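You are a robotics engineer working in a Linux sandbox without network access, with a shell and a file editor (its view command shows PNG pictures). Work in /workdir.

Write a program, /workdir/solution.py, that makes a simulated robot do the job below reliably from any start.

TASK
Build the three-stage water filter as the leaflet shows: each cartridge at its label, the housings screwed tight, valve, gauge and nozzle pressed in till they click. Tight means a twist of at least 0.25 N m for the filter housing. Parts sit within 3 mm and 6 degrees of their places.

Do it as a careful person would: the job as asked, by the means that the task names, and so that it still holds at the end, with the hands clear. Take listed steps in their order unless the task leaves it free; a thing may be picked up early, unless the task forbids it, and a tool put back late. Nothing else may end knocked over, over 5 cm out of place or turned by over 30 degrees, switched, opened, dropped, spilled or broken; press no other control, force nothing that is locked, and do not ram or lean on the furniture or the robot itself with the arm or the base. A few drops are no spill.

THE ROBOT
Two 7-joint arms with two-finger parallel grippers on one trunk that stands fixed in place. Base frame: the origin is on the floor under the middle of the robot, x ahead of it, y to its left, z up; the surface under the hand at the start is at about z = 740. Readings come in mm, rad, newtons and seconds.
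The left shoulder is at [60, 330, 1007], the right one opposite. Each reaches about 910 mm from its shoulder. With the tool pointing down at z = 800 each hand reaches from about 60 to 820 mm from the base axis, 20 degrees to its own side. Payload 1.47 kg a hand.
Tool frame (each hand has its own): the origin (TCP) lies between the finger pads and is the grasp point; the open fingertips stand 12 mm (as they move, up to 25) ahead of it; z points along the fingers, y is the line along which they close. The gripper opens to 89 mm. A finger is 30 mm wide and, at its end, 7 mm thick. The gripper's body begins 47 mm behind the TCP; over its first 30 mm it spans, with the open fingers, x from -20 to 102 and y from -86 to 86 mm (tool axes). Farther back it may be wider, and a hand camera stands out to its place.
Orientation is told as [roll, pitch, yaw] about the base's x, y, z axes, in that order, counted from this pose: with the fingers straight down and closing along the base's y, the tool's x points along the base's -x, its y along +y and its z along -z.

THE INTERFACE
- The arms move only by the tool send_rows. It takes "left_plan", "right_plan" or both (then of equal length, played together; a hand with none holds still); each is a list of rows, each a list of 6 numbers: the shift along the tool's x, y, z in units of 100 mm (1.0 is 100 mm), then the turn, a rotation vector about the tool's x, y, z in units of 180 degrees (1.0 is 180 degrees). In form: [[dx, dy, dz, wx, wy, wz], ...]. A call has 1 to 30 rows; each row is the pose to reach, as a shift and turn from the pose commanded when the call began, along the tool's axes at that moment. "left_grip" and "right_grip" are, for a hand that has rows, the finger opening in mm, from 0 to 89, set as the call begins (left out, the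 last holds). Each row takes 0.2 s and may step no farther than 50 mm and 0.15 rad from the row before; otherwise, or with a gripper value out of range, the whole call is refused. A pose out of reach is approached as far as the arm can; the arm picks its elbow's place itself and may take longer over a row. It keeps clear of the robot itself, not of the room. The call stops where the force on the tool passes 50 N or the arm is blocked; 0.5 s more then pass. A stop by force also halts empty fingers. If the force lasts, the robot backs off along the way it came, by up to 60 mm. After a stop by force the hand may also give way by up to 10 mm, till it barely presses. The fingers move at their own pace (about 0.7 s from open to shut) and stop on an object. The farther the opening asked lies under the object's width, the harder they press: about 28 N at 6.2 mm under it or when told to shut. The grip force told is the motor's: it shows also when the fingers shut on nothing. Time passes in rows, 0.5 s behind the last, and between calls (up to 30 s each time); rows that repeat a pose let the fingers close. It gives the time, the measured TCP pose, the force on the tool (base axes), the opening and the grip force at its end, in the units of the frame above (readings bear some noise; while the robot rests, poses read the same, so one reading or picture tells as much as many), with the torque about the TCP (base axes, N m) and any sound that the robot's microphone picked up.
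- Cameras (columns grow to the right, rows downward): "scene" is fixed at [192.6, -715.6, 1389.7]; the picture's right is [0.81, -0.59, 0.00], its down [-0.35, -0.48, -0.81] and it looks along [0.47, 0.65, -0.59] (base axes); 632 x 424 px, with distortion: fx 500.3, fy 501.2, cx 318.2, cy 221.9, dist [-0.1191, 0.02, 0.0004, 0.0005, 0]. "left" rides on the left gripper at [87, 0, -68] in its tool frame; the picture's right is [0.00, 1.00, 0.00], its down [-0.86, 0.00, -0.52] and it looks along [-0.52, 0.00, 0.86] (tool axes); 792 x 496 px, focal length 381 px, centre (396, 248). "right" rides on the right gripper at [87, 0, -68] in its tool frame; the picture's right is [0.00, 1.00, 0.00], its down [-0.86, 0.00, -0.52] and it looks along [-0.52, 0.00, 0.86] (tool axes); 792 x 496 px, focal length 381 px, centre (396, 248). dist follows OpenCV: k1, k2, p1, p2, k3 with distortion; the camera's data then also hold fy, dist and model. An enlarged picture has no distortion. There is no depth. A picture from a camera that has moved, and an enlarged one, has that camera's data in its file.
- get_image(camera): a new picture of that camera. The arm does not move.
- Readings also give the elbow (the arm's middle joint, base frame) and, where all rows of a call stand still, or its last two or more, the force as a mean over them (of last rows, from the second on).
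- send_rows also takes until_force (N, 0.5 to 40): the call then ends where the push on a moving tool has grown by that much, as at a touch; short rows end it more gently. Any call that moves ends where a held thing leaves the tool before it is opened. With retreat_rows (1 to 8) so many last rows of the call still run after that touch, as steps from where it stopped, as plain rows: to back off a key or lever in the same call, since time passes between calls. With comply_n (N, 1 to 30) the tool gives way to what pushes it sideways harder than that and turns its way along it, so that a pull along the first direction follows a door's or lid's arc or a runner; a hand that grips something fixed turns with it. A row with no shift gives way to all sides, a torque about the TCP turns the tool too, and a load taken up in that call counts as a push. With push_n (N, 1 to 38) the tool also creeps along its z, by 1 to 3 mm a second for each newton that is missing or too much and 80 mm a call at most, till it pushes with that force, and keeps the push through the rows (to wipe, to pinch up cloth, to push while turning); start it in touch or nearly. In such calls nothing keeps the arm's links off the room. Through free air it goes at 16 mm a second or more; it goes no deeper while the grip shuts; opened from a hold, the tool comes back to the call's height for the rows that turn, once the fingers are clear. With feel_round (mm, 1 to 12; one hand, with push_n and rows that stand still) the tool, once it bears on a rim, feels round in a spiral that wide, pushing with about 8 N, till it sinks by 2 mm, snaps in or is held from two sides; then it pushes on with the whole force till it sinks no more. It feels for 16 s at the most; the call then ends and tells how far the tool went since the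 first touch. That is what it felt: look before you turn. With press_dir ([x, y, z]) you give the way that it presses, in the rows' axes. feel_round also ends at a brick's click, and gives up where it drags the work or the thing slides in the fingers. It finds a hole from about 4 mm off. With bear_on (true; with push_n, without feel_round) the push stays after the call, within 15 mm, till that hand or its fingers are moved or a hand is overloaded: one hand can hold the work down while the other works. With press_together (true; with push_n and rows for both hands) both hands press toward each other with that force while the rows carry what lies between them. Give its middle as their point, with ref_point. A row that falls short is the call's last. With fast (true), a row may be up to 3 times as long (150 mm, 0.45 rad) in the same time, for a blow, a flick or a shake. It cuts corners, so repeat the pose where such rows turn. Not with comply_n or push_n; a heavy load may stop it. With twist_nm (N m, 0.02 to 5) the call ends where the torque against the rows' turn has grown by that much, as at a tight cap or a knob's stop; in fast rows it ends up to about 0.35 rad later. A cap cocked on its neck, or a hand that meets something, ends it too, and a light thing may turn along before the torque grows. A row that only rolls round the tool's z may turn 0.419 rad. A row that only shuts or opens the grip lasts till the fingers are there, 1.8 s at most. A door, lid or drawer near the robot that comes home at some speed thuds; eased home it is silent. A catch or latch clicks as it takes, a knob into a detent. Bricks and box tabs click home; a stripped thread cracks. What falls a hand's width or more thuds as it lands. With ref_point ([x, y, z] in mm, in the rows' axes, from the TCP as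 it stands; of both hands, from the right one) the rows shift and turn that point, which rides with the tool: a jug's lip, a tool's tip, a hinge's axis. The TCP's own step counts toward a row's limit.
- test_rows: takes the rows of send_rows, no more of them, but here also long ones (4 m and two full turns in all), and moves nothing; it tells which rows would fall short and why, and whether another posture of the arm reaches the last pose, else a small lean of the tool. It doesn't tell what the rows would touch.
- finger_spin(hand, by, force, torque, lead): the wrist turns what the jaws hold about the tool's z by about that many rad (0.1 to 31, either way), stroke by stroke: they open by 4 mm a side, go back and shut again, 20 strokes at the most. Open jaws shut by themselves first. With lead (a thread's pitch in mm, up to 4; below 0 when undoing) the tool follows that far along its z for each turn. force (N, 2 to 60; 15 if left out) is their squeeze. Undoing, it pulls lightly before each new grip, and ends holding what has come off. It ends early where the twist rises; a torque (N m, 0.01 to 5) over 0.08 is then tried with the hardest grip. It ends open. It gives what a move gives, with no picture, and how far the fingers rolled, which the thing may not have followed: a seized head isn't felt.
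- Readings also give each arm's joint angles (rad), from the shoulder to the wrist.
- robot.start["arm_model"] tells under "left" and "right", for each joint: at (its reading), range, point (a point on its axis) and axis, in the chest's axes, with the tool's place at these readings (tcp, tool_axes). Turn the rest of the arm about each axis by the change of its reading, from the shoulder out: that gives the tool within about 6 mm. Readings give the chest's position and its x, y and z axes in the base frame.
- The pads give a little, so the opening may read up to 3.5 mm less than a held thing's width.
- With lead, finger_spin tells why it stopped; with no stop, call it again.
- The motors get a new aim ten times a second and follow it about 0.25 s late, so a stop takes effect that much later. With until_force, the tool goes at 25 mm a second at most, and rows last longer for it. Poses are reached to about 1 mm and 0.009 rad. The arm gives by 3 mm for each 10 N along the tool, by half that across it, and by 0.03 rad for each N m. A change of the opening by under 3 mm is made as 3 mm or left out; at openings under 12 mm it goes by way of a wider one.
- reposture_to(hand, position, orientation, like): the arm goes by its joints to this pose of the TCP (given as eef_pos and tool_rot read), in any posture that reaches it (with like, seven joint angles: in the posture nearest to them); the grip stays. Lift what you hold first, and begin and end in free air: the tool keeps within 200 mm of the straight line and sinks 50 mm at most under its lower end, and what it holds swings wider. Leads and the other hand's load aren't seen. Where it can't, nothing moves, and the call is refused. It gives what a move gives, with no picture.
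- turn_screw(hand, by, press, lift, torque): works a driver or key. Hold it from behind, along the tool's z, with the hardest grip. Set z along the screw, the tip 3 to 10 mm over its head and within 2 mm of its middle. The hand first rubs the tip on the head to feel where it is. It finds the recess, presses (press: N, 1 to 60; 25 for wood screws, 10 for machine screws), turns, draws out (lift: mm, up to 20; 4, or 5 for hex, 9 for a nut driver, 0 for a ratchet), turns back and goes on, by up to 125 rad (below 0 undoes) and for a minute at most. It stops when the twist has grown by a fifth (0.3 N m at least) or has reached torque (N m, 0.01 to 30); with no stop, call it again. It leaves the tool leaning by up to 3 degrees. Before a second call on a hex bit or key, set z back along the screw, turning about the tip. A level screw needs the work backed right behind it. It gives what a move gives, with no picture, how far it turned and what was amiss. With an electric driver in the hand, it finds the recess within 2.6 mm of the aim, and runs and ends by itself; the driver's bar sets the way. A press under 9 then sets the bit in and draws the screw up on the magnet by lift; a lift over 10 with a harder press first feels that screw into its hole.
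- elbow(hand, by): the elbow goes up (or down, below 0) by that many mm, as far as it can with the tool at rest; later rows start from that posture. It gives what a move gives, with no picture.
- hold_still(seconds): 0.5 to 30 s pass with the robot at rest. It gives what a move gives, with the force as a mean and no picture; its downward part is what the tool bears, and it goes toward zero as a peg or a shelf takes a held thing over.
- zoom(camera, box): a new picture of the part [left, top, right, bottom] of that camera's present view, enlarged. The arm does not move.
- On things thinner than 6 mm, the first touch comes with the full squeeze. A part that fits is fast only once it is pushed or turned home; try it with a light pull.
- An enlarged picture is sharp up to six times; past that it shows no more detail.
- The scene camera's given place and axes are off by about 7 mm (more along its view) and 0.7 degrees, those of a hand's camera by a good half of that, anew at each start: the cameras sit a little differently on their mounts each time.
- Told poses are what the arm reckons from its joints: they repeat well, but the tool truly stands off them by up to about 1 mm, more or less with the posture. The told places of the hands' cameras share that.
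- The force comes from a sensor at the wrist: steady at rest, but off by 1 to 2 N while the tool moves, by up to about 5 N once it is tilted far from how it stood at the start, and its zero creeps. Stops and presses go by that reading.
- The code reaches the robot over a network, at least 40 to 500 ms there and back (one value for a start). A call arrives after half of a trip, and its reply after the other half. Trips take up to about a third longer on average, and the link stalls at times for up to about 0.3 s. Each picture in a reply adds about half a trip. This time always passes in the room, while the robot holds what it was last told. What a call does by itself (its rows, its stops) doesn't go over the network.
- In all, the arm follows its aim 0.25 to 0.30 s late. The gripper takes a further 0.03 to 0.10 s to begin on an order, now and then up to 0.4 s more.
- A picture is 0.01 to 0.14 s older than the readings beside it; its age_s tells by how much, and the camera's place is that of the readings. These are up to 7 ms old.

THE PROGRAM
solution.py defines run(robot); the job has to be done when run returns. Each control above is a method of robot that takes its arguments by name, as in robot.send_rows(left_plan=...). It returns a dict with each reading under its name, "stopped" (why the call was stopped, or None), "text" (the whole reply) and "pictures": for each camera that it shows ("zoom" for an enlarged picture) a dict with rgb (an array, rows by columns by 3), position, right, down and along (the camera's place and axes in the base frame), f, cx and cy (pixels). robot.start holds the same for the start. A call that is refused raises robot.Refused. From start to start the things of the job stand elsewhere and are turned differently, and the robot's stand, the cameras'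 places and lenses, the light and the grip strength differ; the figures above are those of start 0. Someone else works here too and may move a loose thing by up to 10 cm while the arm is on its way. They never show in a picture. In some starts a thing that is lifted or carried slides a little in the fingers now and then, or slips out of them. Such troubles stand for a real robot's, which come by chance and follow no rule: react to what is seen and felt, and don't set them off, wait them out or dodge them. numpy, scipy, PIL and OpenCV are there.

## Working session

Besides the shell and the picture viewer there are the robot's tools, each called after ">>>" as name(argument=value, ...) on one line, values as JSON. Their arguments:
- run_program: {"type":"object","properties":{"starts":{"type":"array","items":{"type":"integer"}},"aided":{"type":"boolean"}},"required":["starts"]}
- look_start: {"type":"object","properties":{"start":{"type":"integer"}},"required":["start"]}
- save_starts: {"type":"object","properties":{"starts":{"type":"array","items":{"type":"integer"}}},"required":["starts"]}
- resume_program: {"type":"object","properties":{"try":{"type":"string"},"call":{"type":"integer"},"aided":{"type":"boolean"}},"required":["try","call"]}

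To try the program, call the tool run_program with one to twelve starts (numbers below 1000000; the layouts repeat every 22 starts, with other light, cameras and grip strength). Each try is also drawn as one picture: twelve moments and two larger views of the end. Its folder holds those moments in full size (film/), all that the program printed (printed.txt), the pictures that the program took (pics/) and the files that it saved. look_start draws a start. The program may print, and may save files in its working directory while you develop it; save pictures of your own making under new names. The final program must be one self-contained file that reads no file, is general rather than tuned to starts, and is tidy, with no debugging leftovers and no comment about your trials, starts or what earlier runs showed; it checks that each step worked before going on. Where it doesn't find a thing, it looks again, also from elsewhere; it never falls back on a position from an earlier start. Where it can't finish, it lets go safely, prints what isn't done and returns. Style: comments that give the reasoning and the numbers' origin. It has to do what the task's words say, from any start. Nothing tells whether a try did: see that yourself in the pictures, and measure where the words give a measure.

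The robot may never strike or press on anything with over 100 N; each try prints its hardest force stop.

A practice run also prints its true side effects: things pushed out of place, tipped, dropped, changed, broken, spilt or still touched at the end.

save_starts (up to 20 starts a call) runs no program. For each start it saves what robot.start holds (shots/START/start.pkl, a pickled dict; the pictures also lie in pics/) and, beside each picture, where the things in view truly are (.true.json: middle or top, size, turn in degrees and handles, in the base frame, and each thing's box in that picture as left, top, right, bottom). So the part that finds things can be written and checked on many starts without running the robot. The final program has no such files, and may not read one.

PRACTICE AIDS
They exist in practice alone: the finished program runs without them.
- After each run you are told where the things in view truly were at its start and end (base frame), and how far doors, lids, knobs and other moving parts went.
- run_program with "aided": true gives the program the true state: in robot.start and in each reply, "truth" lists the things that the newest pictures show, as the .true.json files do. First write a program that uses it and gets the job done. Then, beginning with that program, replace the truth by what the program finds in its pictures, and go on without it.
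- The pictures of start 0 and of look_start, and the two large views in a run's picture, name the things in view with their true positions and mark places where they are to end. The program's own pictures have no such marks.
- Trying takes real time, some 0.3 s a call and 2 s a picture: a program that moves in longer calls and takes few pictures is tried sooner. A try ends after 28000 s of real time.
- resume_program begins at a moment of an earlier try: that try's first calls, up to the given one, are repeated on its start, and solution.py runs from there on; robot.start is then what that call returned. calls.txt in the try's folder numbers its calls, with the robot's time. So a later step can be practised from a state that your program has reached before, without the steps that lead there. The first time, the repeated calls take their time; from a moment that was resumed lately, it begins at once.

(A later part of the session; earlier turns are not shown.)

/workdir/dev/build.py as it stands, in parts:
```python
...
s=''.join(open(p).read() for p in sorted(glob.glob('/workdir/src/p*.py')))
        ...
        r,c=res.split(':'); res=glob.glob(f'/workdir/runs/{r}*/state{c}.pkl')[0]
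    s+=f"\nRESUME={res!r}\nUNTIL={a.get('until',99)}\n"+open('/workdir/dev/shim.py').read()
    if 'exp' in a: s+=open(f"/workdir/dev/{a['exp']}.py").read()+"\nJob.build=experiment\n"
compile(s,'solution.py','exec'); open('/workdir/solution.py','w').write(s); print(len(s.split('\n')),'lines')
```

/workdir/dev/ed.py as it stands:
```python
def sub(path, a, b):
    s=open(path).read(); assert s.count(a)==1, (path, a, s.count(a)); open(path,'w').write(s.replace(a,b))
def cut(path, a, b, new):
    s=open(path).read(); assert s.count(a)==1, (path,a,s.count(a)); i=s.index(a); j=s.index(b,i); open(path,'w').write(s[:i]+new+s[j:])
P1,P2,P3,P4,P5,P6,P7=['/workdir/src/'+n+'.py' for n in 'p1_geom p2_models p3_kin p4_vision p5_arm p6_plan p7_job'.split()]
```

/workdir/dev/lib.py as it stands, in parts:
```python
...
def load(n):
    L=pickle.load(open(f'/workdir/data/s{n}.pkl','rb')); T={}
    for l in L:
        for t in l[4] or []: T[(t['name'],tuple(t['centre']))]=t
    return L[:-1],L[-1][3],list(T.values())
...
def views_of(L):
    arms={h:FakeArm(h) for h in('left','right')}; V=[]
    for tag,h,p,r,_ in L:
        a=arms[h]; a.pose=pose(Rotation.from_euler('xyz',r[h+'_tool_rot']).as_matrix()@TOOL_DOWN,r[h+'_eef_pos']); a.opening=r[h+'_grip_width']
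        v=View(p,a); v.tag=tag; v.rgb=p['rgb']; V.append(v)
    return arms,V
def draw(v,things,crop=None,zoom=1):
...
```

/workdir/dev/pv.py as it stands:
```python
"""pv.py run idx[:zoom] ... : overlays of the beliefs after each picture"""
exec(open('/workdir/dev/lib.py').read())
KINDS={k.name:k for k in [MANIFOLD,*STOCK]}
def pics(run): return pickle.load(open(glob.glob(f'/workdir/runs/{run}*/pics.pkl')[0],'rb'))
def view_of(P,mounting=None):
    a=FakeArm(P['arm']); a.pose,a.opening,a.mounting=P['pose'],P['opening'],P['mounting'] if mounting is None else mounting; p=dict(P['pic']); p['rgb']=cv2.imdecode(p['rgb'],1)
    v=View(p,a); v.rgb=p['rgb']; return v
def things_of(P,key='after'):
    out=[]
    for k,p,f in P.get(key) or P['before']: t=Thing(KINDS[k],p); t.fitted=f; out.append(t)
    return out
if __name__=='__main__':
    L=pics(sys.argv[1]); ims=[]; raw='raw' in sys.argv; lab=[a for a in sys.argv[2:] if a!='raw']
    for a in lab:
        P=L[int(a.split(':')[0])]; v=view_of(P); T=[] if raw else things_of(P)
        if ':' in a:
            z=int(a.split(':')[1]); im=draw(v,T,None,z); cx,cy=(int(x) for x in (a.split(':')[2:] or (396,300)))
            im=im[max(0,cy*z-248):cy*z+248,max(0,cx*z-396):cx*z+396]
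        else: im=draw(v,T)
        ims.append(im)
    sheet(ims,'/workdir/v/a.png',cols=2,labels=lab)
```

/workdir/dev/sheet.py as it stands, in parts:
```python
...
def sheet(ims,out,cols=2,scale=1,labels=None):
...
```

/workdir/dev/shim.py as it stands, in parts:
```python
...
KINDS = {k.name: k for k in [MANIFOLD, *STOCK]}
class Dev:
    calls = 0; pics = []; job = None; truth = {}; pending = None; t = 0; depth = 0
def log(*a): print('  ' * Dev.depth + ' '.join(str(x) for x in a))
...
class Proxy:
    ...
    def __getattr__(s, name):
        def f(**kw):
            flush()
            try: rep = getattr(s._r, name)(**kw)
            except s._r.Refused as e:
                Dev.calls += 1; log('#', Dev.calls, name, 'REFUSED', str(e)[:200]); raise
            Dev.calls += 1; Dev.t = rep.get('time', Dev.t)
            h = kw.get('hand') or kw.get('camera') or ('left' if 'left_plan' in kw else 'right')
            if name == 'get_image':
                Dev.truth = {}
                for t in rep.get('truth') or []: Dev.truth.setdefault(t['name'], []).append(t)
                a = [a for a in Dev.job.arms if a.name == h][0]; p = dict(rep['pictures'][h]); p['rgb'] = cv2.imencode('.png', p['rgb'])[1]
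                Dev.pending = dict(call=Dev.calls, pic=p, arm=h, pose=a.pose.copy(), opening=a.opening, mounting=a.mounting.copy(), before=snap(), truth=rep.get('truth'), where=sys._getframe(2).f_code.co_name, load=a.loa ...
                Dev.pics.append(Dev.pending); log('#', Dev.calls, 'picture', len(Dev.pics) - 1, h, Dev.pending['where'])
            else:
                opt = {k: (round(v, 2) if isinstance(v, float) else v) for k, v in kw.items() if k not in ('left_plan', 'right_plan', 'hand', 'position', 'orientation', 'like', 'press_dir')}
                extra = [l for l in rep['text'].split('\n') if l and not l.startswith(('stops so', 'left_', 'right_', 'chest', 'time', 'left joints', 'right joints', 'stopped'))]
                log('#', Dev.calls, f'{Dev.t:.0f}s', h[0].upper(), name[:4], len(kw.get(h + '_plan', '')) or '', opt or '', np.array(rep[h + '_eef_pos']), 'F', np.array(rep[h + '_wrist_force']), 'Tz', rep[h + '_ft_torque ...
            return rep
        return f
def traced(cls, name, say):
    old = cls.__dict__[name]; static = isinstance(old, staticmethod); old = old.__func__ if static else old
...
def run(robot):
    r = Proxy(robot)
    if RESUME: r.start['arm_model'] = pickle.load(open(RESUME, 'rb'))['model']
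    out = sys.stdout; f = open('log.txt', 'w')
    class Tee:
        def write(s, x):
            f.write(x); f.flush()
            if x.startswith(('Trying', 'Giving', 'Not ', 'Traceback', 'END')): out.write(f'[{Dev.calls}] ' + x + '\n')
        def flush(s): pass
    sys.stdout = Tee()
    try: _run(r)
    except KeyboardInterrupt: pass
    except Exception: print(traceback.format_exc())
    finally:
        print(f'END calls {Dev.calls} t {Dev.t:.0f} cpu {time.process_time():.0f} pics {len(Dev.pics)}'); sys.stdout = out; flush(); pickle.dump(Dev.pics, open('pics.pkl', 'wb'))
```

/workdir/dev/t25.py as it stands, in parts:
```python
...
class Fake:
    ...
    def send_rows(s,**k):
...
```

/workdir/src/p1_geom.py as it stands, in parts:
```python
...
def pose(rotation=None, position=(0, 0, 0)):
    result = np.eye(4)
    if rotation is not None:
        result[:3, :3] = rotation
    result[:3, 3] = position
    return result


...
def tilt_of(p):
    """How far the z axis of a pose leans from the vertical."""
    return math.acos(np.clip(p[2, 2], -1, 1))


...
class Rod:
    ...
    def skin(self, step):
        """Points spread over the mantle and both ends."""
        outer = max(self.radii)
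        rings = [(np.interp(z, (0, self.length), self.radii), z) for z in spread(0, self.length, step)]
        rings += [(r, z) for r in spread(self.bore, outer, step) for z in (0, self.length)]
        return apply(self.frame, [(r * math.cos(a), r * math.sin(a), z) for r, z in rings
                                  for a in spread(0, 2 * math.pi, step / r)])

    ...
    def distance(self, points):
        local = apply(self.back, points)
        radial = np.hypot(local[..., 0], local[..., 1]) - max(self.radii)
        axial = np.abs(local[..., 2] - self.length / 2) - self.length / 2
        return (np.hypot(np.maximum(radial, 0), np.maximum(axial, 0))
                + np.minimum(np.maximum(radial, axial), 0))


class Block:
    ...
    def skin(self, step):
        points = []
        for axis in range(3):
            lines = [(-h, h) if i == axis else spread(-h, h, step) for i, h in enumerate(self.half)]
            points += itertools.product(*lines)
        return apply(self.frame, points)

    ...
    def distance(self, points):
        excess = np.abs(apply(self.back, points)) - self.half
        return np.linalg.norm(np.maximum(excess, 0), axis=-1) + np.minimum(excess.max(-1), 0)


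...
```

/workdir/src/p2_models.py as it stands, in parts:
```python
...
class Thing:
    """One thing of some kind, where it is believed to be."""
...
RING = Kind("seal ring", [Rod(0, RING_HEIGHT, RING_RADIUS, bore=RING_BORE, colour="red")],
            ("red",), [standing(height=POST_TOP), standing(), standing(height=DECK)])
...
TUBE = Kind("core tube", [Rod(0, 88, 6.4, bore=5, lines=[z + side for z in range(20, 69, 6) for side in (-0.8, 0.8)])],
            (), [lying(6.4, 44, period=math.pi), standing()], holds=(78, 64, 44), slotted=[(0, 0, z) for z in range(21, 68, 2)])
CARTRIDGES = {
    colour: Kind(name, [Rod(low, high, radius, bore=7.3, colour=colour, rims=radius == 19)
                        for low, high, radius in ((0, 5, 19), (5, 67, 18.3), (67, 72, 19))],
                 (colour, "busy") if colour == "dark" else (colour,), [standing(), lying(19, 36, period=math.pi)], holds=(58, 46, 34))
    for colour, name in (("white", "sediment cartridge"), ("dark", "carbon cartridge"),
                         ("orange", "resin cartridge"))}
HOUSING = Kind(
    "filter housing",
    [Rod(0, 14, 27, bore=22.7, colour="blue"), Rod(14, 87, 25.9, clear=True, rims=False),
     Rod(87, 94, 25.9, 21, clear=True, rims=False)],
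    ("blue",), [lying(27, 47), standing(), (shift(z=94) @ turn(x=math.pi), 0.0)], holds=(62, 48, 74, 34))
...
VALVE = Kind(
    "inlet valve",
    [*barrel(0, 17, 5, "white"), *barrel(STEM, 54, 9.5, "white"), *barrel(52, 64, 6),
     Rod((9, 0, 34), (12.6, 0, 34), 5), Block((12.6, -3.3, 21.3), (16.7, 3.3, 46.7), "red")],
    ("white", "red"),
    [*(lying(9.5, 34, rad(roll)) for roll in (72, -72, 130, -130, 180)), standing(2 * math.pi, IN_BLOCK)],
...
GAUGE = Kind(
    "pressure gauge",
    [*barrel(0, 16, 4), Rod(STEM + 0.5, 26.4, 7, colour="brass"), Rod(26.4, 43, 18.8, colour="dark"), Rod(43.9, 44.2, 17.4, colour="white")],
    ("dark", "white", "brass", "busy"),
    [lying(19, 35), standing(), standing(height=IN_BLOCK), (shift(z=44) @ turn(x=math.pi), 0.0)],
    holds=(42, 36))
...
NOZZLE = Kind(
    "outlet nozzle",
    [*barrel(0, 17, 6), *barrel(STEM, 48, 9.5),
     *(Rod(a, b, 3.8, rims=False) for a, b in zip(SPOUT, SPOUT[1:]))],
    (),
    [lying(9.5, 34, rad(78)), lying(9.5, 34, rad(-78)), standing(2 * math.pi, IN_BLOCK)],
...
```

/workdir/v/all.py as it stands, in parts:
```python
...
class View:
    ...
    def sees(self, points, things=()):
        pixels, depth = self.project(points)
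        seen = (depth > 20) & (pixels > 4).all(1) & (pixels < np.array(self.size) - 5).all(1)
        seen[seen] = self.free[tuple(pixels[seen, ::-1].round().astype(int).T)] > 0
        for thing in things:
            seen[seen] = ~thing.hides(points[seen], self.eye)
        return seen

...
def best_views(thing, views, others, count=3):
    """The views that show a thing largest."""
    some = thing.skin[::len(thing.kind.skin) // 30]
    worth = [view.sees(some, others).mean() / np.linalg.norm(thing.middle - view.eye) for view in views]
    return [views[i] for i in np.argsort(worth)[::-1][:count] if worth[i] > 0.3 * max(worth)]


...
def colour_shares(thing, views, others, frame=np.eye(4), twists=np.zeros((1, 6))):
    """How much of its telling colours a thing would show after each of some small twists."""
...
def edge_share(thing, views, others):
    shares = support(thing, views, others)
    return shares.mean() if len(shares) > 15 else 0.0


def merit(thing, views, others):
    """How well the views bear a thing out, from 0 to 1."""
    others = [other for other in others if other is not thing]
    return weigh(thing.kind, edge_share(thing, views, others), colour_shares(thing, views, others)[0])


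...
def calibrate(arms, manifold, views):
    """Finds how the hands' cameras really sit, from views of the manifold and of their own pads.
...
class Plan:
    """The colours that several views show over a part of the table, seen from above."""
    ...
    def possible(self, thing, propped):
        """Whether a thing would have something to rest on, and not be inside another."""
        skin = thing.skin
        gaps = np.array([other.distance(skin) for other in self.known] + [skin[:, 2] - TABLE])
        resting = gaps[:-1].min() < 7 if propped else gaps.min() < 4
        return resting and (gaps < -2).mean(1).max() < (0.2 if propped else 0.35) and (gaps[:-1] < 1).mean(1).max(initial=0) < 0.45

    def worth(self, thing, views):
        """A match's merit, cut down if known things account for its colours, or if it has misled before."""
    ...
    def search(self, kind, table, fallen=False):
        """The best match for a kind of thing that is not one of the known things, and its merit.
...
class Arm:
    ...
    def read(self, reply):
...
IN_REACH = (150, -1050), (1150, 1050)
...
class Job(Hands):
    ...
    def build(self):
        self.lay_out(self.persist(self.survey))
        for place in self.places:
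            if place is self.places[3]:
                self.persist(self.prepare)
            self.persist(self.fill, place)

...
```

```bash
cd /workdir && python3 - <<'E'
exec(open('/workdir/dev/ed.py').read())
S='/workdir/dev/shim.py'
sub(S,"""            return rep
        return f
""","""            if DROPS and name in ('send_rows', 'reposture_to') and Dev.job:
                a = [a for a in Dev.job.arms if a.name == h][0]
                if a.load and not a.load.fitted and Dev.drops.get(a.load.kind.name) and not rep['stopped']:
                    Dev.drops[a.load.kind.name][0] -= 1
                    if Dev.drops[a.load.kind.name][0] <= 0:
                        Dev.drops[a.load.kind.name].pop(0)
                        rep = dict(s._r.send_rows(**{h + '_plan': [[0] * 6], h + '_grip': min(89, a.opening + 25)})); Dev.calls += 1
                        rep['stopped'] = 'left the tool'; log('#', Dev.calls, 'TEST DROP', a.load.kind.name, np.array(rep[h + '_eef_pos']))
            return rep
        return f
""")
sub(S,"""    r = Proxy(robot)
""","""    r = Proxy(robot)
    rng = np.random.default_rng(int(abs(sum(r.start['left_eef_pos'])) * 10) + SEED); Dev.drops = {}
    for k in rng.choice(len(DROPKINDS), DROPS, replace=False): Dev.drops[DROPKINDS[k]] = [int(rng.integers(2, 8))]
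""")
sub(S,"class Dev:","""DROPKINDS = [k.name for k in (RING, TUBE, *CARTRIDGES.values(), HOUSING, VALVE, GAUGE, NOZZLE)]
class Dev:""")
sub('/workdir/dev/build.py',"""UNTIL={a.get('until',99)}\\n\"""","""UNTIL={a.get('until',99)}\\nDROPS={a.get('drops',0)}\\nSEED={a.get('seed',0)}\\n\"""")
E
cat dev/build.py | head -8
```

```text
import sys,glob
a=dict(x.split('=') for x in sys.argv[1:] if '=' in x)
s=''.join(open(p).read() for p in sorted(glob.glob('/workdir/src/p*.py')))
if 'final' not in sys.argv:
    res=a.get('resume')
    if res and ':' in res:
        r,c=res.split(':'); res=glob.glob(f'/workdir/runs/{r}*/state{c}.pkl')[0]
    s+=f"\nRESUME={res!r}\nUNTIL={a.get('until',99)}\nDROPS={a.get('drops',0)}\nSEED={a.get('seed',0)}\n"+open('/workdir/dev/shim.py').read()
```

```bash
cat /tmp/a1.txt /tmp/a2.txt; cat /tmp/bash_jobs.1000/d37680ed64cd/stderr
```

```text
0: M 0.38 -> [640.1 -29.8] -90.0 0.72 ll55 sh49 fb77 tb49 sr71 sr69 sr69 sc72 cc44 rc78 fh48 fh47 fh42 iv45 pg70 on55 ct42 ct40 ct31
     false: ll1 sh1 fb1 tb2 sr2 sc5 cc9 rc4 fh1 iv7 pg8 on4 ct16 98s
1: M 0.43 -> [640.8  70.3] -90.0 0.71 ll56 sh56 fb69 tb48 sr77 sr76 sr73 sc67 cc45 rc67 fh54 fh50 fh50 iv44 pg59 on46 ct61 ct52 ct49
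     false: ll0 sh1 fb3 tb3 sr2 sc10 cc7 rc5 fh2 iv4 pg0 on6 ct16 93s
2: M 0.58 -> [ 640.4 -130.2] -90.0 0.73 ll56 sh55 fb82 tb56 sr76 sr73 sr73 sc66 cc42 rc76 fh54 fh48 fh41 iv48 pg35 on61 ct54 ct48 ct44
     false: ll0 sh1 fb2 tb1 sr2 sc5 cc13 rc6 fh0 iv5 pg11 on3 ct11 93s
3: M 0.58 -> [639.1 -30.2] -90.1 0.70 ll56 sh67 fb77 tb58 sr84 sr84 sr82 sc72 cc45 rc65 fh55 fh53 fh52 iv46 pg74 on26 ct63 ct62 ct58
     false: ll0 sh0 fb2 tb4 sr2 sc3 cc5 rc6 fh0 iv2 pg10 on4 ct14 96s
4: M 0.44 -> [640.4 -30. ] -90.0 0.78 ll60 sh64 fb75 tb55 sr84 sr82 sr82 sc65 cc48 rc65 fh57 fh55 fh55 iv50 pg66 on52 ct60 ct54 ct52
     false: ll0 sh1 fb2 tb3 sr1 sc5 cc17 rc5 fh0 iv4 pg4 on4 ct13 94s
5: M 0.35 -> [639.9 -30. ] -90.0 0.68 ll56 sh63 fb75 tb52 sr83 sr82 sr81 sc61 cc38 rc56 fh46 fh45 fh44 iv45 pg67 on54 ct66 ct57 ct56
     false: ll0 sh1 fb2 tb1 sr2 sc7 cc15 rc10 fh1 iv3 pg13 on3 ct24 105s
6: M 0.46 -> [640.1 -80.7] -90.1 0.75 ll56 sh58 fb70 tb55 sr83 sr81 sr80 sc66 cc42 rc75 fh54 fh54 fh52 iv49 pg67 on49(4!) ct63 ct62 ct58
     false: ll1 sh0 fb1 tb3 sr2 sc7 cc9 rc5 fh5 iv4 pg13 on7 ct15 98s
7: M 0.30 -> [ 640.6 -130.4] -90.0 0.76 ll56 sh66 fb81 tb65 sr86 sr85 sr85 sc60 cc52 rc78 fh52 fh51 fh49 iv51 pg29 on57 ct63 ct56 ct55
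     false: ll0 sh1 fb2 tb2 sr1 sc7 cc14 rc7 fh0 iv5 pg37 on2 ct12 81s
8: M 0.63 -> [ 609.3 -319.7] 90.0 0.76 ll59 sh62 fb79 tb60 sr87 sr84 sr81 sc63 cc55 rc78 fh61 fh58 fh52 iv49 pg75 on48 ct60 ct53 ct49
     false: ll0 sh0 fb2 tb3 sr2 sc10 cc11 rc6 fh1 iv4 pg16 on0 ct10 80s
9: M 0.49 -> [639.7 -30.6] -90.0 0.75 ll60 sh61 fb75 tb53 sr80 sr78 sr76 sc65 cc46 rc69 fh56 fh51 fh49 iv49 pg70 on50 ct50 ct46 ct45
     false: ll0 sh2 fb3 tb3 sr2 sc8 cc8 rc5 fh0 iv5 pg8 on2 ct13 95s
10: M 0.50 -> [640.7 -31. ] -90.0 0.69 ll59 sh60 fb81 tb49 sr79 sr79 sr77 sc69 cc40 rc68 fh52 fh48 fh47 iv32(3!) pg69 on44 ct57 ct42 ct40
     false: ll0 sh1 fb2 tb4 sr2 sc8 cc13 rc11 fh0 iv5 pg13 on2 ct11 99s
11: M 0.47 -> [640.  -80.3] -90.0 0.73 ll57 sh50 fb78 tb52 sr72 sr70 sr69 sc65 cc42 rc77 fh55 fh55 fh42 iv44 pg67 on54 ct44 ct36 ct36
     false: ll0 sh1 fb3 tb4 sr2 sc15 cc11 rc3 fh1 iv7 pg11 on4 ct19 98s
12: M 0.40 -> [639.5  69.2] -90.1 0.76 ll60 sh63 fb71 tb60 sr84 sr83 sr82 sc67 cc46 rc77 fh49 fh47 fh46 iv48 pg73 on35 ct70 ct68 ct66
     false: ll0 sh0 fb0 tb3 sr2 sc3 cc8 rc4 fh2 iv2 pg3 on8 ct14 89s
13: M 0.36 -> [640.2  70.1] -90.0 0.74 ll57 sh52 fb72 tb43 sr76 sr75 sr74 sc63 cc41 rc63 fh56 fh53 fh49 iv48 pg64 on53 ct61 ct51 ct46
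     false: ll0 sh1 fb3 tb5 sr2 sc7 cc15 rc6 fh3 iv8 pg9 on6 ct19 97s
14: M 0.43 -> [640.7  19.9] -90.0 0.74 ll62 sh58 fb84 tb45 sr83 sr81 sr81 sc64 cc35 rc74 fh58 fh58 fh54 iv45 pg72 on53 ct64 ct63 ct56
     false: ll0 sh0 fb0 tb3 sr2 sc6 cc16 rc6 fh3 iv3 pg12 on2 ct10 97s
15: M 0.40 -> [639.8 -30.5] -90.0 0.75 ll60 sh62 fb77 tb53 sr80 sr79 sr77 sc65 cc39 rc65 fh50 fh48 fh47 iv42 pg31 on50 ct53 ct52 ct51
     false: ll0 sh1 fb2 tb6 sr2 sc8 cc9 rc5 fh1 iv6 pg22 on3 ct16 101s
16: M 0.27 -> [640.5 -30.1] -89.9 0.75 ll59 sh60 fb74 tb54 sr80 sr78 sr78 sc70 cc49 rc74 fh60 fh55 fh48 iv51 pg69 on54 ct56 ct55 ct53
     false: ll0 sh0 fb2 tb3 sr2 sc6 cc13 rc7 fh2 iv4 pg0 on6 ct18 105s
17: M 0.48 -> [639.8 -29.8] -90.0 0.71 ll53 sh48 fb74 tb41 sr72 sr72 sr72 sc65 cc45 rc78 fh50 fh47 fh45 iv45 pg66 on50 ct43 ct38 ct37
     false: ll0 sh1 fb1 tb3 sr2 sc6 cc18 rc4 fh1 iv6 pg12 on0 ct6 96s
18: M 0.41 -> [640.5  69.1] -90.0 0.76 ll65 sh64 fb76 tb56 sr83 sr82 sr81 sc64 cc48 rc68 fh57 fh51 fh50 iv51 pg78 on49 ct66 ct62 ct54
     false: ll2 sh0 fb1 tb4 sr2 sc9 cc9 rc6 fh3 iv4 pg10 on3 ct15 99s
19: M 0.58 -> [639.7 -30.3] -90.0 0.72 ll57 sh60 fb79 tb55 sr76 sr75 sr73 sc72 cc44 rc71 fh45 fh43 fh41 iv46 pg68 on52 ct49 ct44 ct32
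     false: ll1 sh0 fb1 tb1 sr1 sc10 cc7 rc5 fh0 iv6 pg15 on3 ct11 94s
20: M 0.39 -> [640.   69.8] -90.0 0.77 ll57 sh67 fb75 tb57 sr87 sr84 sr82 sc70 cc47 rc75 fh58 fh51 fh48 iv50 pg76 on60 ct68 ct60 ct58
     false: ll0 sh0 fb1 tb2 sr1 sc4 cc14 rc6 fh0 iv2 pg13 on5 ct9 102s
21: M 0.56 -> [639.1 -30.1] -90.0 0.68 ll57(3!) sh51 fb76 tb47 sr71 sr68 sr65 sc57 cc37 rc59 fh53 fh42 fh40 iv40 pg67 on41 ct44 ct37 ct29
     false: ll0 sh1 fb4 tb4 sr2 sc8 cc7 rc4 fh0 iv0 pg12 on3 ct11 72s
```

```bash
cd /workdir && cat > dev/t53.py <<'E'
exec(open('/workdir/dev/pv.py').read().split("\nif __name__")[0])
n=int(sys.argv[1]); k=KINDS[sys.argv[2]]
L,st,T=load(n); arms,V=views_of(L); S=[v for v in V if v.tag=='survey']; w,table,mount=pickle.load(open(f'/workdir/data/w{n}.pkl','rb'))
known=[Thing(KINDS[a],p) for a,p in w]; calibrate(list(arms.values()),known[0],V)
print([t for t in T if t['name']==k.name])
g=[t for t in known if t.kind is k][0]; O=[t for t in known if t is not g]; ims=[]
B=best_views(g,S,O,4); print(g.middle,tilt_of(g.pose),merit(g,B,O),Plan(S,O,*IN_REACH).worth(g,B)); ims+=[draw(v,known,(g.middle,90),4) for v in (B*4)[:4]]
m,t=Plan(S,known,*IN_REACH).search(k,table); print(m,t.middle,tilt_of(t.pose)); B=best_views(t,S,known,4); ims+=[draw(v,O+[t],(t.middle,90),4) for v in (B*4)[:4]]
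sheet(ims,'/workdir/v/a.png',cols=4)
E
python3 dev/t53.py 7 'pressure gauge'
```

```text
[{'name': 'pressure gauge', 'centre': [728.0, -214.0, 758.0], 'size': [38.0, 38.0, 44.0], 'yaw': -109.0, 'tilt': 90, 'foot_top_z': [731.0, 785.0]}]
[ 729.01 -214.05  759.01] 1.5707963267948963 0.2932956134062169 0.2932956134062169
0.3722667314986236 [ 489.91 -477.01  759.01] 1.5707963267948963
```

View /workdir/v/a.png

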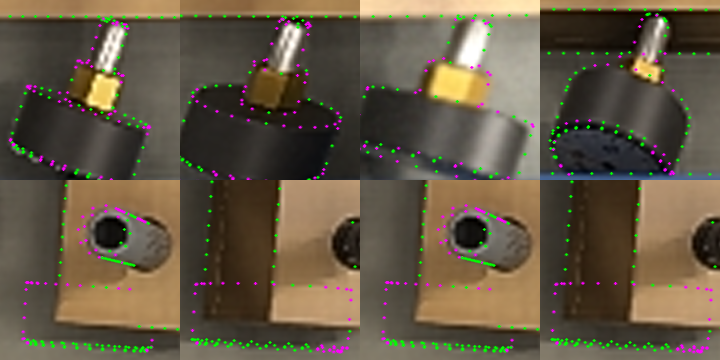

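```bash
cd /workdir && cat >> dev/t53.py <<'E'
gaps=np.array([o.distance(t.skin) for o in known]); print((gaps<-2).mean(1).max(), [v.sees(t.skin,known).mean() for v in B], edge_share(t,B,known), colour_shares(t,B,known))
E
python3 dev/t53.py 7 'pressure gauge'; python3 dev/t53.py 15 'pressure gauge';  python3 dev/t53.py 5 'core tube'
```

```text
[{'name': 'pressure gauge', 'centre': [728.0, -214.0, 758.0], 'size': [38.0, 38.0, 44.0], 'yaw': -109.0, 'tilt': 90, 'foot_top_z': [731.0, 785.0]}]
[ 729.01 -214.05  759.01] 1.5707963267948963 0.2932956134062169 0.2932956134062169
0.3722667314986236 [ 489.91 -477.01  759.01] 1.5707963267948963
0.30631970260223046 [np.float64(0.6267657992565056), np.float64(0.6423791821561339)] 0.5179988190019948 [0.52]
[{'name': 'pressure gauge', 'centre': [727.0, -216.0, 759.0], 'size': [38.0, 38.0, 44.0], 'yaw': 92.0, 'tilt': 90, 'foot_top_z': [733.0, 785.0]}]
[ 727.28 -215.65  759.01] 1.5707963267948963 0.32049873141249663 0.32049873141249663
0.21763088690693522 [ 483.04 -379.35  759.01] 1.5707963267948963
0.09962825278810408 [np.float64(0.8483271375464684), np.float64(0.6728624535315985)] 0.3730684293124455 [0.34]
[{'name': 'core tube', 'centre': [634.0, -397.0, 790.0], 'size': [13.0, 13.0, 88.0], 'yaw': -108.0, 'tilt': 0, 'foot_top_z': [746.0, 834.0]}, {'name': 'core tube', 'centre': [681.0, -413.0, 790.0], 'size': [13.0, 13.0, 88.0], 'yaw': -108.0, 'tilt': 0, 'foot_top_z': [746.0, 834.0]}, {'name': 'core tube', 'centre': [729.0, -428.0, 790.0], 'size': [13.0, 13.0, 88.0], 'yaw': -108.0, 'tilt': 0, 'foot_top_z': [746.0, 834.0]}]
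[ 728.54 -428.73  790.  ] 1.4901161193847656e-08 0.6626828255668447 0.6626828255668447
0.24224960795969072 [ 640.61 -258.22  746.4 ] 1.5707963267948963
0.0 [np.float64(0.9879032258064516), np.float64(0.9879032258064516), np.float64(0.9879032258064516), np.float64(0.9879032258064516)] 0.32519133748635026 [0.55]
```

```bash
cd /workdir && python3 - <<'E'
exec(open('/workdir/dev/ed.py').read())
sub(P4,'''        """Whether a thing would have something to rest on, and not be inside another."""''','''        """Whether a thing would have something to rest on, and not be inside another. A standing
        part may stick in a hole with up to a third of its skin."""''')
sub(P4,"""        return resting and (gaps < -2).mean(1).max() < (0.2 if propped else 0.35) and (gaps[:-1] < 1).mean(1).max(initial=0) < 0.45""",
"""        inside = 0.2 if propped else 0.35 if thing.pose[2, 2] > 0.9 else 0.15
        return resting and (gaps < -2).mean(1).max() < inside and (gaps[:-1] < 1).mean(1).max(initial=0) < 0.45""")
E
python3 dev/t42.py 'core tube' 2>&1 | tail -30; python3 dev/build.py drops=3
```

```text
049_start123 54 aim lean 15 before [-0.73  0.45  0.81] after [-0.32 -0.05 -0.19] tilt 1/0 share 0.74 | felt [-0.52 -0.4   0.17] tilt 2
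049_start123 57 aim lean 15 before [-2.84  1.21  0.31] after [-1.09  0.26  0.47] tilt 2/1 share 0.52 | felt [-0.8   0.27  0.23] tilt 2
050_start116 43 aim lean 15 before [-1.88 -2.24  0.31] after [-1.62 -1.2   0.13] tilt 2/0 share 0.54 | felt [-1.6  -1.15  0.11] tilt 2
050_start116 46 aim lean 15 before [-2.61 -0.3   0.6 ] after [-1.69 -0.73  0.02] tilt 1/0 share 0.41 | felt [-1.67 -0.73  0.06] tilt 2
050_start116 49 aim lean 15 before [1.34 1.95 0.51] after [0.06 0.72 0.33] tilt 2/0 share 0.53 | felt [-0.22  0.46  0.01] tilt 2
050_start130 37 aim lean 30 before [ 1.08 -0.26  0.59] after [0.71 0.44 0.1 ] tilt 1/0 share 0.67 | felt [0.62 0.28 0.2 ] tilt 2
050_start130 40 aim lean 15 before [ 0.52 -2.84  1.21] after [-0.08 -1.14  0.97] tilt 2/1 share 0.70 | felt [ 0.33 -0.45  0.18] tilt 1
050_start130 43 aim lean 15 before [-0.99 -0.41  1.01] after [-0.08  0.21 -0.24] tilt 2/2 share 0.53 | felt [-0.28  0.22 -0.  ] tilt 3
051_start120 63 aim lean 15 before [-1.89 -1.34  0.61] after [-1.97 -1.17 -0.08] tilt 1/1 share 0.67 | felt [-2.1  -1.4   0.17] tilt 2
051_start120 66 aim lean 15 before [-3.03  0.27  0.21] after [-2.91 -0.69 -0.49] tilt 1/1 share 0.61 | felt [-3.48 -0.71  0.08] tilt 2
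051_start120 69 aim lean 15 before [ 0.68  0.52 -1.  ] after [-0.42  0.83  0.19] tilt 1/0 share 0.66 | felt [-0.42  0.83  0.19] tilt 2
051_start129 56 aim lean 15 before [-3.1  -1.33  0.41] after [-3.67  1.07 -0.43] tilt 2/2 share 0.61 | felt [-3.86  0.74 -0.05] tilt 3
051_start129 59 aim lean 15 before [-3.82  1.19 -0.59] after [-2.6   3.1  -0.78] tilt 1/0 share 0.49 | felt [-3.28  3.09 -0.14] tilt 2
051_start129 62 aim lean 15 before [ 0.41 -1.22 -0.29] after [-1.07 -0.9   0.2 ] tilt 2/0 share 0.59 | felt [-1.13 -0.86  0.16] tilt 2
051_start131 39 aim lean 15 before [-0.21 -0.67  0.2 ] after [ 0.52 -0.75 -0.18] tilt 1/0 share 0.61 | felt [ 0.37 -1.03  0.12] tilt 1
051_start131 42 aim lean 15 before [-0.82 -0.1   1.4 ] after [ 0.06 -1.21  0.59] tilt 1/0 share 0.47 | felt [ 0.63 -1.19  0.1 ] tilt 2
051_start131 45 aim lean 15 before [ 0.36 -0.51  0.1 ] after [-0.76 -0.47  0.04] tilt 1/0 share 0.60 | felt [-0.77 -0.46  0.03] tilt 2
052_start110 43 aim lean 15 before [-0.35  0.56  0.3 ] after [1.5  0.66 0.85] tilt 1/0 share 0.51 | felt [1.87 1.34 0.12] tilt 1
052_start110 46 aim lean 15 before [-0.71 -0.34  1.6 ] after [ 0.96 -1.28  1.98] tilt 2/0 share 0.42 | felt [ 2.86 -1.18  0.25] tilt 1
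052_start110 49 aim lean 15 before [ 0.94 -0.46 -0.3 ] after [ 0.19 -0.05  0.01] tilt 1/0 share 0.52 | felt [ 0.19 -0.04  0.04] tilt 1
052_start113 50 aim lean 15 before [-1.04  0.25  0.62] after [-1.09  1.    0.34] tilt 1/0 share 0.62 | felt [-0.96  1.22  0.11] tilt 1
052_start113 53 aim lean 15 before [-2.71  1.24  2.31] after [-1.88  0.69  0.75] tilt 2/0 share 0.50 | felt [-1.21  0.7   0.15] tilt 2
052_start113 54 aim lean 13 before [-1.9  -0.33 -0.18] after [-1.79  0.02  0.25] tilt 0/1 share 0.53 | felt [-1.64  0.02  0.1 ] tilt 0
052_start114 45 aim lean 15 before [-0.33 -1.84  0.31] after [ 1.23 -1.05  0.5 ] tilt 2/0 share 0.61 | felt [ 1.43 -0.67  0.09] tilt 1
052_start114 49 aim lean 15 before [-2.38  0.09  1.7 ] after [-0.43 -1.11  1.22] tilt 2/1 share 0.51 | felt [ 0.66 -1.08  0.18] tilt 2
052_start114 53 aim lean 15 before [ 1.17 -1.11 -0.8 ] after [ 0.38 -0.35 -0.09] tilt 1/0 share 0.62 | felt [ 0.57 -0.46  0.14] tilt 2
052_start117 51 aim lean 15 before [-1.28  0.39  0.81] after [-0.4  -1.05  0.45] tilt 1/0 share 0.52 | felt [-0.08 -1.05  0.16] tilt 1
052_start117 54 aim lean 15 before [1.79 1.42 0.71] after [0.15 0.29 0.89] tilt 2/0 share 0.59 | felt [-0.23 -0.37  0.21] tilt 1
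052_start117 57 aim lean 15 before [2.09 0.66 0.41] after [0.4  0.38 0.87] tilt 2/0 share 0.56 | felt [-0.29  0.2   0.24] tilt 1
[1.16 1.01 0.69]
2484 lines
```

>>> run_program(starts=[113,119,121], aided=true)

```text
start 113: the program ran to its end; ended at 1860 s after 789 calls; force stops 0; side effects: none; picture: runs/053_start113/film.png
truly, at the start (base frame, mm): seal ring middle [548.0, -326.0, 760.0], turned -82.0 degrees; core tube middle [638.0, -432.0, 790.0], turned -89.0 degrees; sediment cartridge middle [645.0, 237.0, 776.0], turned -176.0 degrees; seal ring middle [637.0, -313.0, 760.0], turned -82.0 degrees; core tube middle [688.0, -431.0, 790.0], turned -89.0 degrees; carbon cartridge middle [761.0, 138.0, 776.0], turned 53.0 degrees; seal ring middle [726.0, -300.0, 760.0], turned -82.0 degrees; core tube middle [738.0, -431.0, 790.0], turned -89.0 degrees; resin cartridge middle [501.0, 201.0, 776.0], turned -12.0 degrees; filter housing middle [405.0, 348.0, 767.0], turned 99.0 degrees; filter housing middle [565.0, 320.0, 767.0], turned -117.0 degrees; filter housing middle [746.0, 331.0, 767.0], turned -11.0 degrees; inlet valve middle [763.0, 0.0, 748.0], turned 117.0 degrees; pressure gauge middle [728.0, -104.0, 762.0], turned 25.0 degrees; outlet nozzle middle [872.0, -213.0, 789.0], turned -164.0 degrees
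truly, at the end (base frame, mm): seal ring middle [639.0, -118.0, 772.0], turned 80.0 degrees; core tube middle [640.0, 58.0, 814.0], turned 159.0 degrees; sediment cartridge middle [641.0, 57.0, 820.0], turned -101.0 degrees; seal ring middle [640.0, -29.0, 772.0], turned -94.0 degrees; carbon cartridge middle [640.0, -30.0, 820.0], turned 39.0 degrees; seal ring middle [639.0, 58.0, 772.0], turned -3.0 degrees; core tube middle [640.0, -30.0, 814.0], turned -105.0 degrees; resin cartridge middle [639.0, -118.0, 820.0], turned -42.0 degrees; filter housing middle [640.0, -30.0, 821.0], turned 42.0 degrees; filter housing middle [640.0, 58.0, 821.0], turned -110.0 degrees; filter housing middle [640.0, -118.0, 821.0], turned 12.0 degrees; inlet valve middle [608.0, 138.0, 804.0], turned -89.0 degrees; pressure gauge middle [672.0, 138.0, 794.0], turned -91.0 degrees; outlet nozzle middle [639.0, -208.0, 813.0], turned -92.0 degrees
[203] Trying again, as the inlet valve left the fingers.
[301] Trying again, as the sediment cartridge left the fingers.
[390] Trying again, as the filter housing left the fingers.
[665] Trying again, as the outlet nozzle seems not to be where it was.
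[689] Trying again, as the outlet nozzle left the fingers.
[789] END calls 789 t 1860 cpu 224 pics 123

start 119: the program ran to its end; ended at 1672 s after 762 calls; force stops 0; side effects: none; picture: runs/053_start119/film.png
truly, at the start (base frame, mm): seal ring middle [553.0, -338.0, 760.0], turned -79.0 degrees; core tube middle [543.0, -438.0, 790.0], turned -84.0 degrees; sediment cartridge middle [649.0, 309.0, 776.0], turned 40.0 degrees; seal ring middle [642.0, -321.0, 760.0], turned -79.0 degrees; core tube middle [593.0, -433.0, 790.0], turned -84.0 degrees; carbon cartridge middle [747.0, 282.0, 776.0], turned -45.0 degrees; seal ring middle [730.0, -304.0, 760.0], turned -79.0 degrees; core tube middle [642.0, -428.0, 790.0], turned -84.0 degrees; resin cartridge middle [622.0, 238.0, 776.0], turned -111.0 degrees; filter housing middle [551.0, 338.0, 767.0], turned -31.0 degrees; filter housing middle [701.0, 400.0, 767.0], turned 57.0 degrees; filter housing middle [794.0, 458.0, 767.0], turned 37.0 degrees; inlet valve middle [785.0, 9.0, 748.0], turned -30.0 degrees; pressure gauge middle [871.0, -108.0, 762.0], turned -159.0 degrees; outlet nozzle middle [858.0, -220.0, 747.0], turned -86.0 degrees; seal holder middle [642.0, -321.0, 750.0], turned -79.0 degrees
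truly, at the end (base frame, mm): seal ring middle [641.0, -119.0, 772.0], turned 69.0 degrees; sediment cartridge middle [641.0, 58.0, 820.0], turned 11.0 degrees; seal ring middle [640.0, -30.0, 772.0], turned -177.0 degrees; core tube middle [640.0, -30.0, 814.0], turned 102.0 degrees; carbon cartridge middle [639.0, -30.0, 820.0], turned -74.0 degrees; seal ring middle [640.0, 58.0, 772.0], turned -46.0 degrees; core tube middle [640.0, 58.0, 814.0], turned 161.0 degrees; resin cartridge middle [640.0, -118.0, 820.0], turned -156.0 degrees; filter housing middle [640.0, -30.0, 821.0], turned 34.0 degrees; filter housing middle [640.0, 58.0, 821.0], turned -171.0 degrees; filter housing middle [640.0, -118.0, 821.0], turned 17.0 degrees; inlet valve middle [609.0, 138.0, 804.0], turned -89.0 degrees; pressure gauge middle [672.0, 138.0, 794.0], turned -90.0 degrees; outlet nozzle middle [640.0, -210.0, 813.0], turned -90.0 degrees
[192] Trying again, as the core tube left the fingers.
[331] Trying again, as the resin cartridge left the fingers.
[347] Trying again, as the filter housing seems not to be where it was.
[393] Trying again, as the filter housing left the fingers.
[762] END calls 762 t 1672 cpu 150 pics 117

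start 121: the program ran to its end; ended at 2001 s after 828 calls; force stops 0; side effects: none; picture: runs/053_start121/film.png
truly, at the start (base frame, mm): seal ring middle [559.0, -380.0, 760.0], turned -89.0 degrees; core tube middle [561.0, -466.0, 790.0], turned -112.0 degrees; sediment cartridge middle [658.0, 199.0, 776.0], turned 28.0 degrees; seal ring middle [649.0, -379.0, 760.0], turned -89.0 degrees; core tube middle [608.0, -485.0, 790.0], turned -112.0 degrees; carbon cartridge middle [755.0, 186.0, 776.0], turned -1.0 degrees; seal ring middle [739.0, -378.0, 760.0], turned -89.0 degrees; core tube middle [654.0, -503.0, 790.0], turned -112.0 degrees; resin cartridge middle [575.0, 164.0, 776.0], turned -83.0 degrees; filter housing middle [594.0, 320.0, 767.0], turned 34.0 degrees; filter housing middle [725.0, 400.0, 767.0], turned -23.0 degrees; filter housing middle [752.0, 299.0, 787.0], turned -68.0 degrees; inlet valve middle [856.0, -137.0, 748.0], turned -89.0 degrees; pressure gauge middle [820.0, -207.0, 762.0], turned 10.0 degrees; outlet nozzle middle [876.0, -274.0, 747.0], turned 151.0 degrees
truly, at the end (base frame, mm): core tube middle [640.0, -80.0, 814.0], turned 90.0 degrees; sediment cartridge middle [641.0, 8.0, 820.0], turned -168.0 degrees; seal ring middle [640.0, 7.0, 772.0], turned 105.0 degrees; core tube middle [640.0, 8.0, 814.0], turned 149.0 degrees; carbon cartridge middle [640.0, -80.0, 820.0], turned -76.0 degrees; resin cartridge middle [640.0, -168.0, 820.0], turned 135.0 degrees; filter housing middle [640.0, -80.0, 821.0], turned 28.0 degrees; filter housing middle [640.0, -168.0, 821.0], turned 12.0 degrees; filter housing middle [640.0, 8.0, 821.0], turned 146.0 degrees; inlet valve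 middle [609.0, 88.0, 804.0], turned -95.0 degrees; pressure gauge middle [672.0, 88.0, 794.0], turned -90.0 degrees; outlet nozzle middle [640.0, -259.0, 813.0], turned -92.0 degrees
[264] Trying again, as the sediment cartridge left the fingers.
[353] Trying again, as the filter housing left the fingers.
[489] Trying again, as the inlet valve left the fingers.
[625] Trying again, as the pressure gauge left the fingers.
[828] END calls 828 t 2001 cpu 168 pics 130
```

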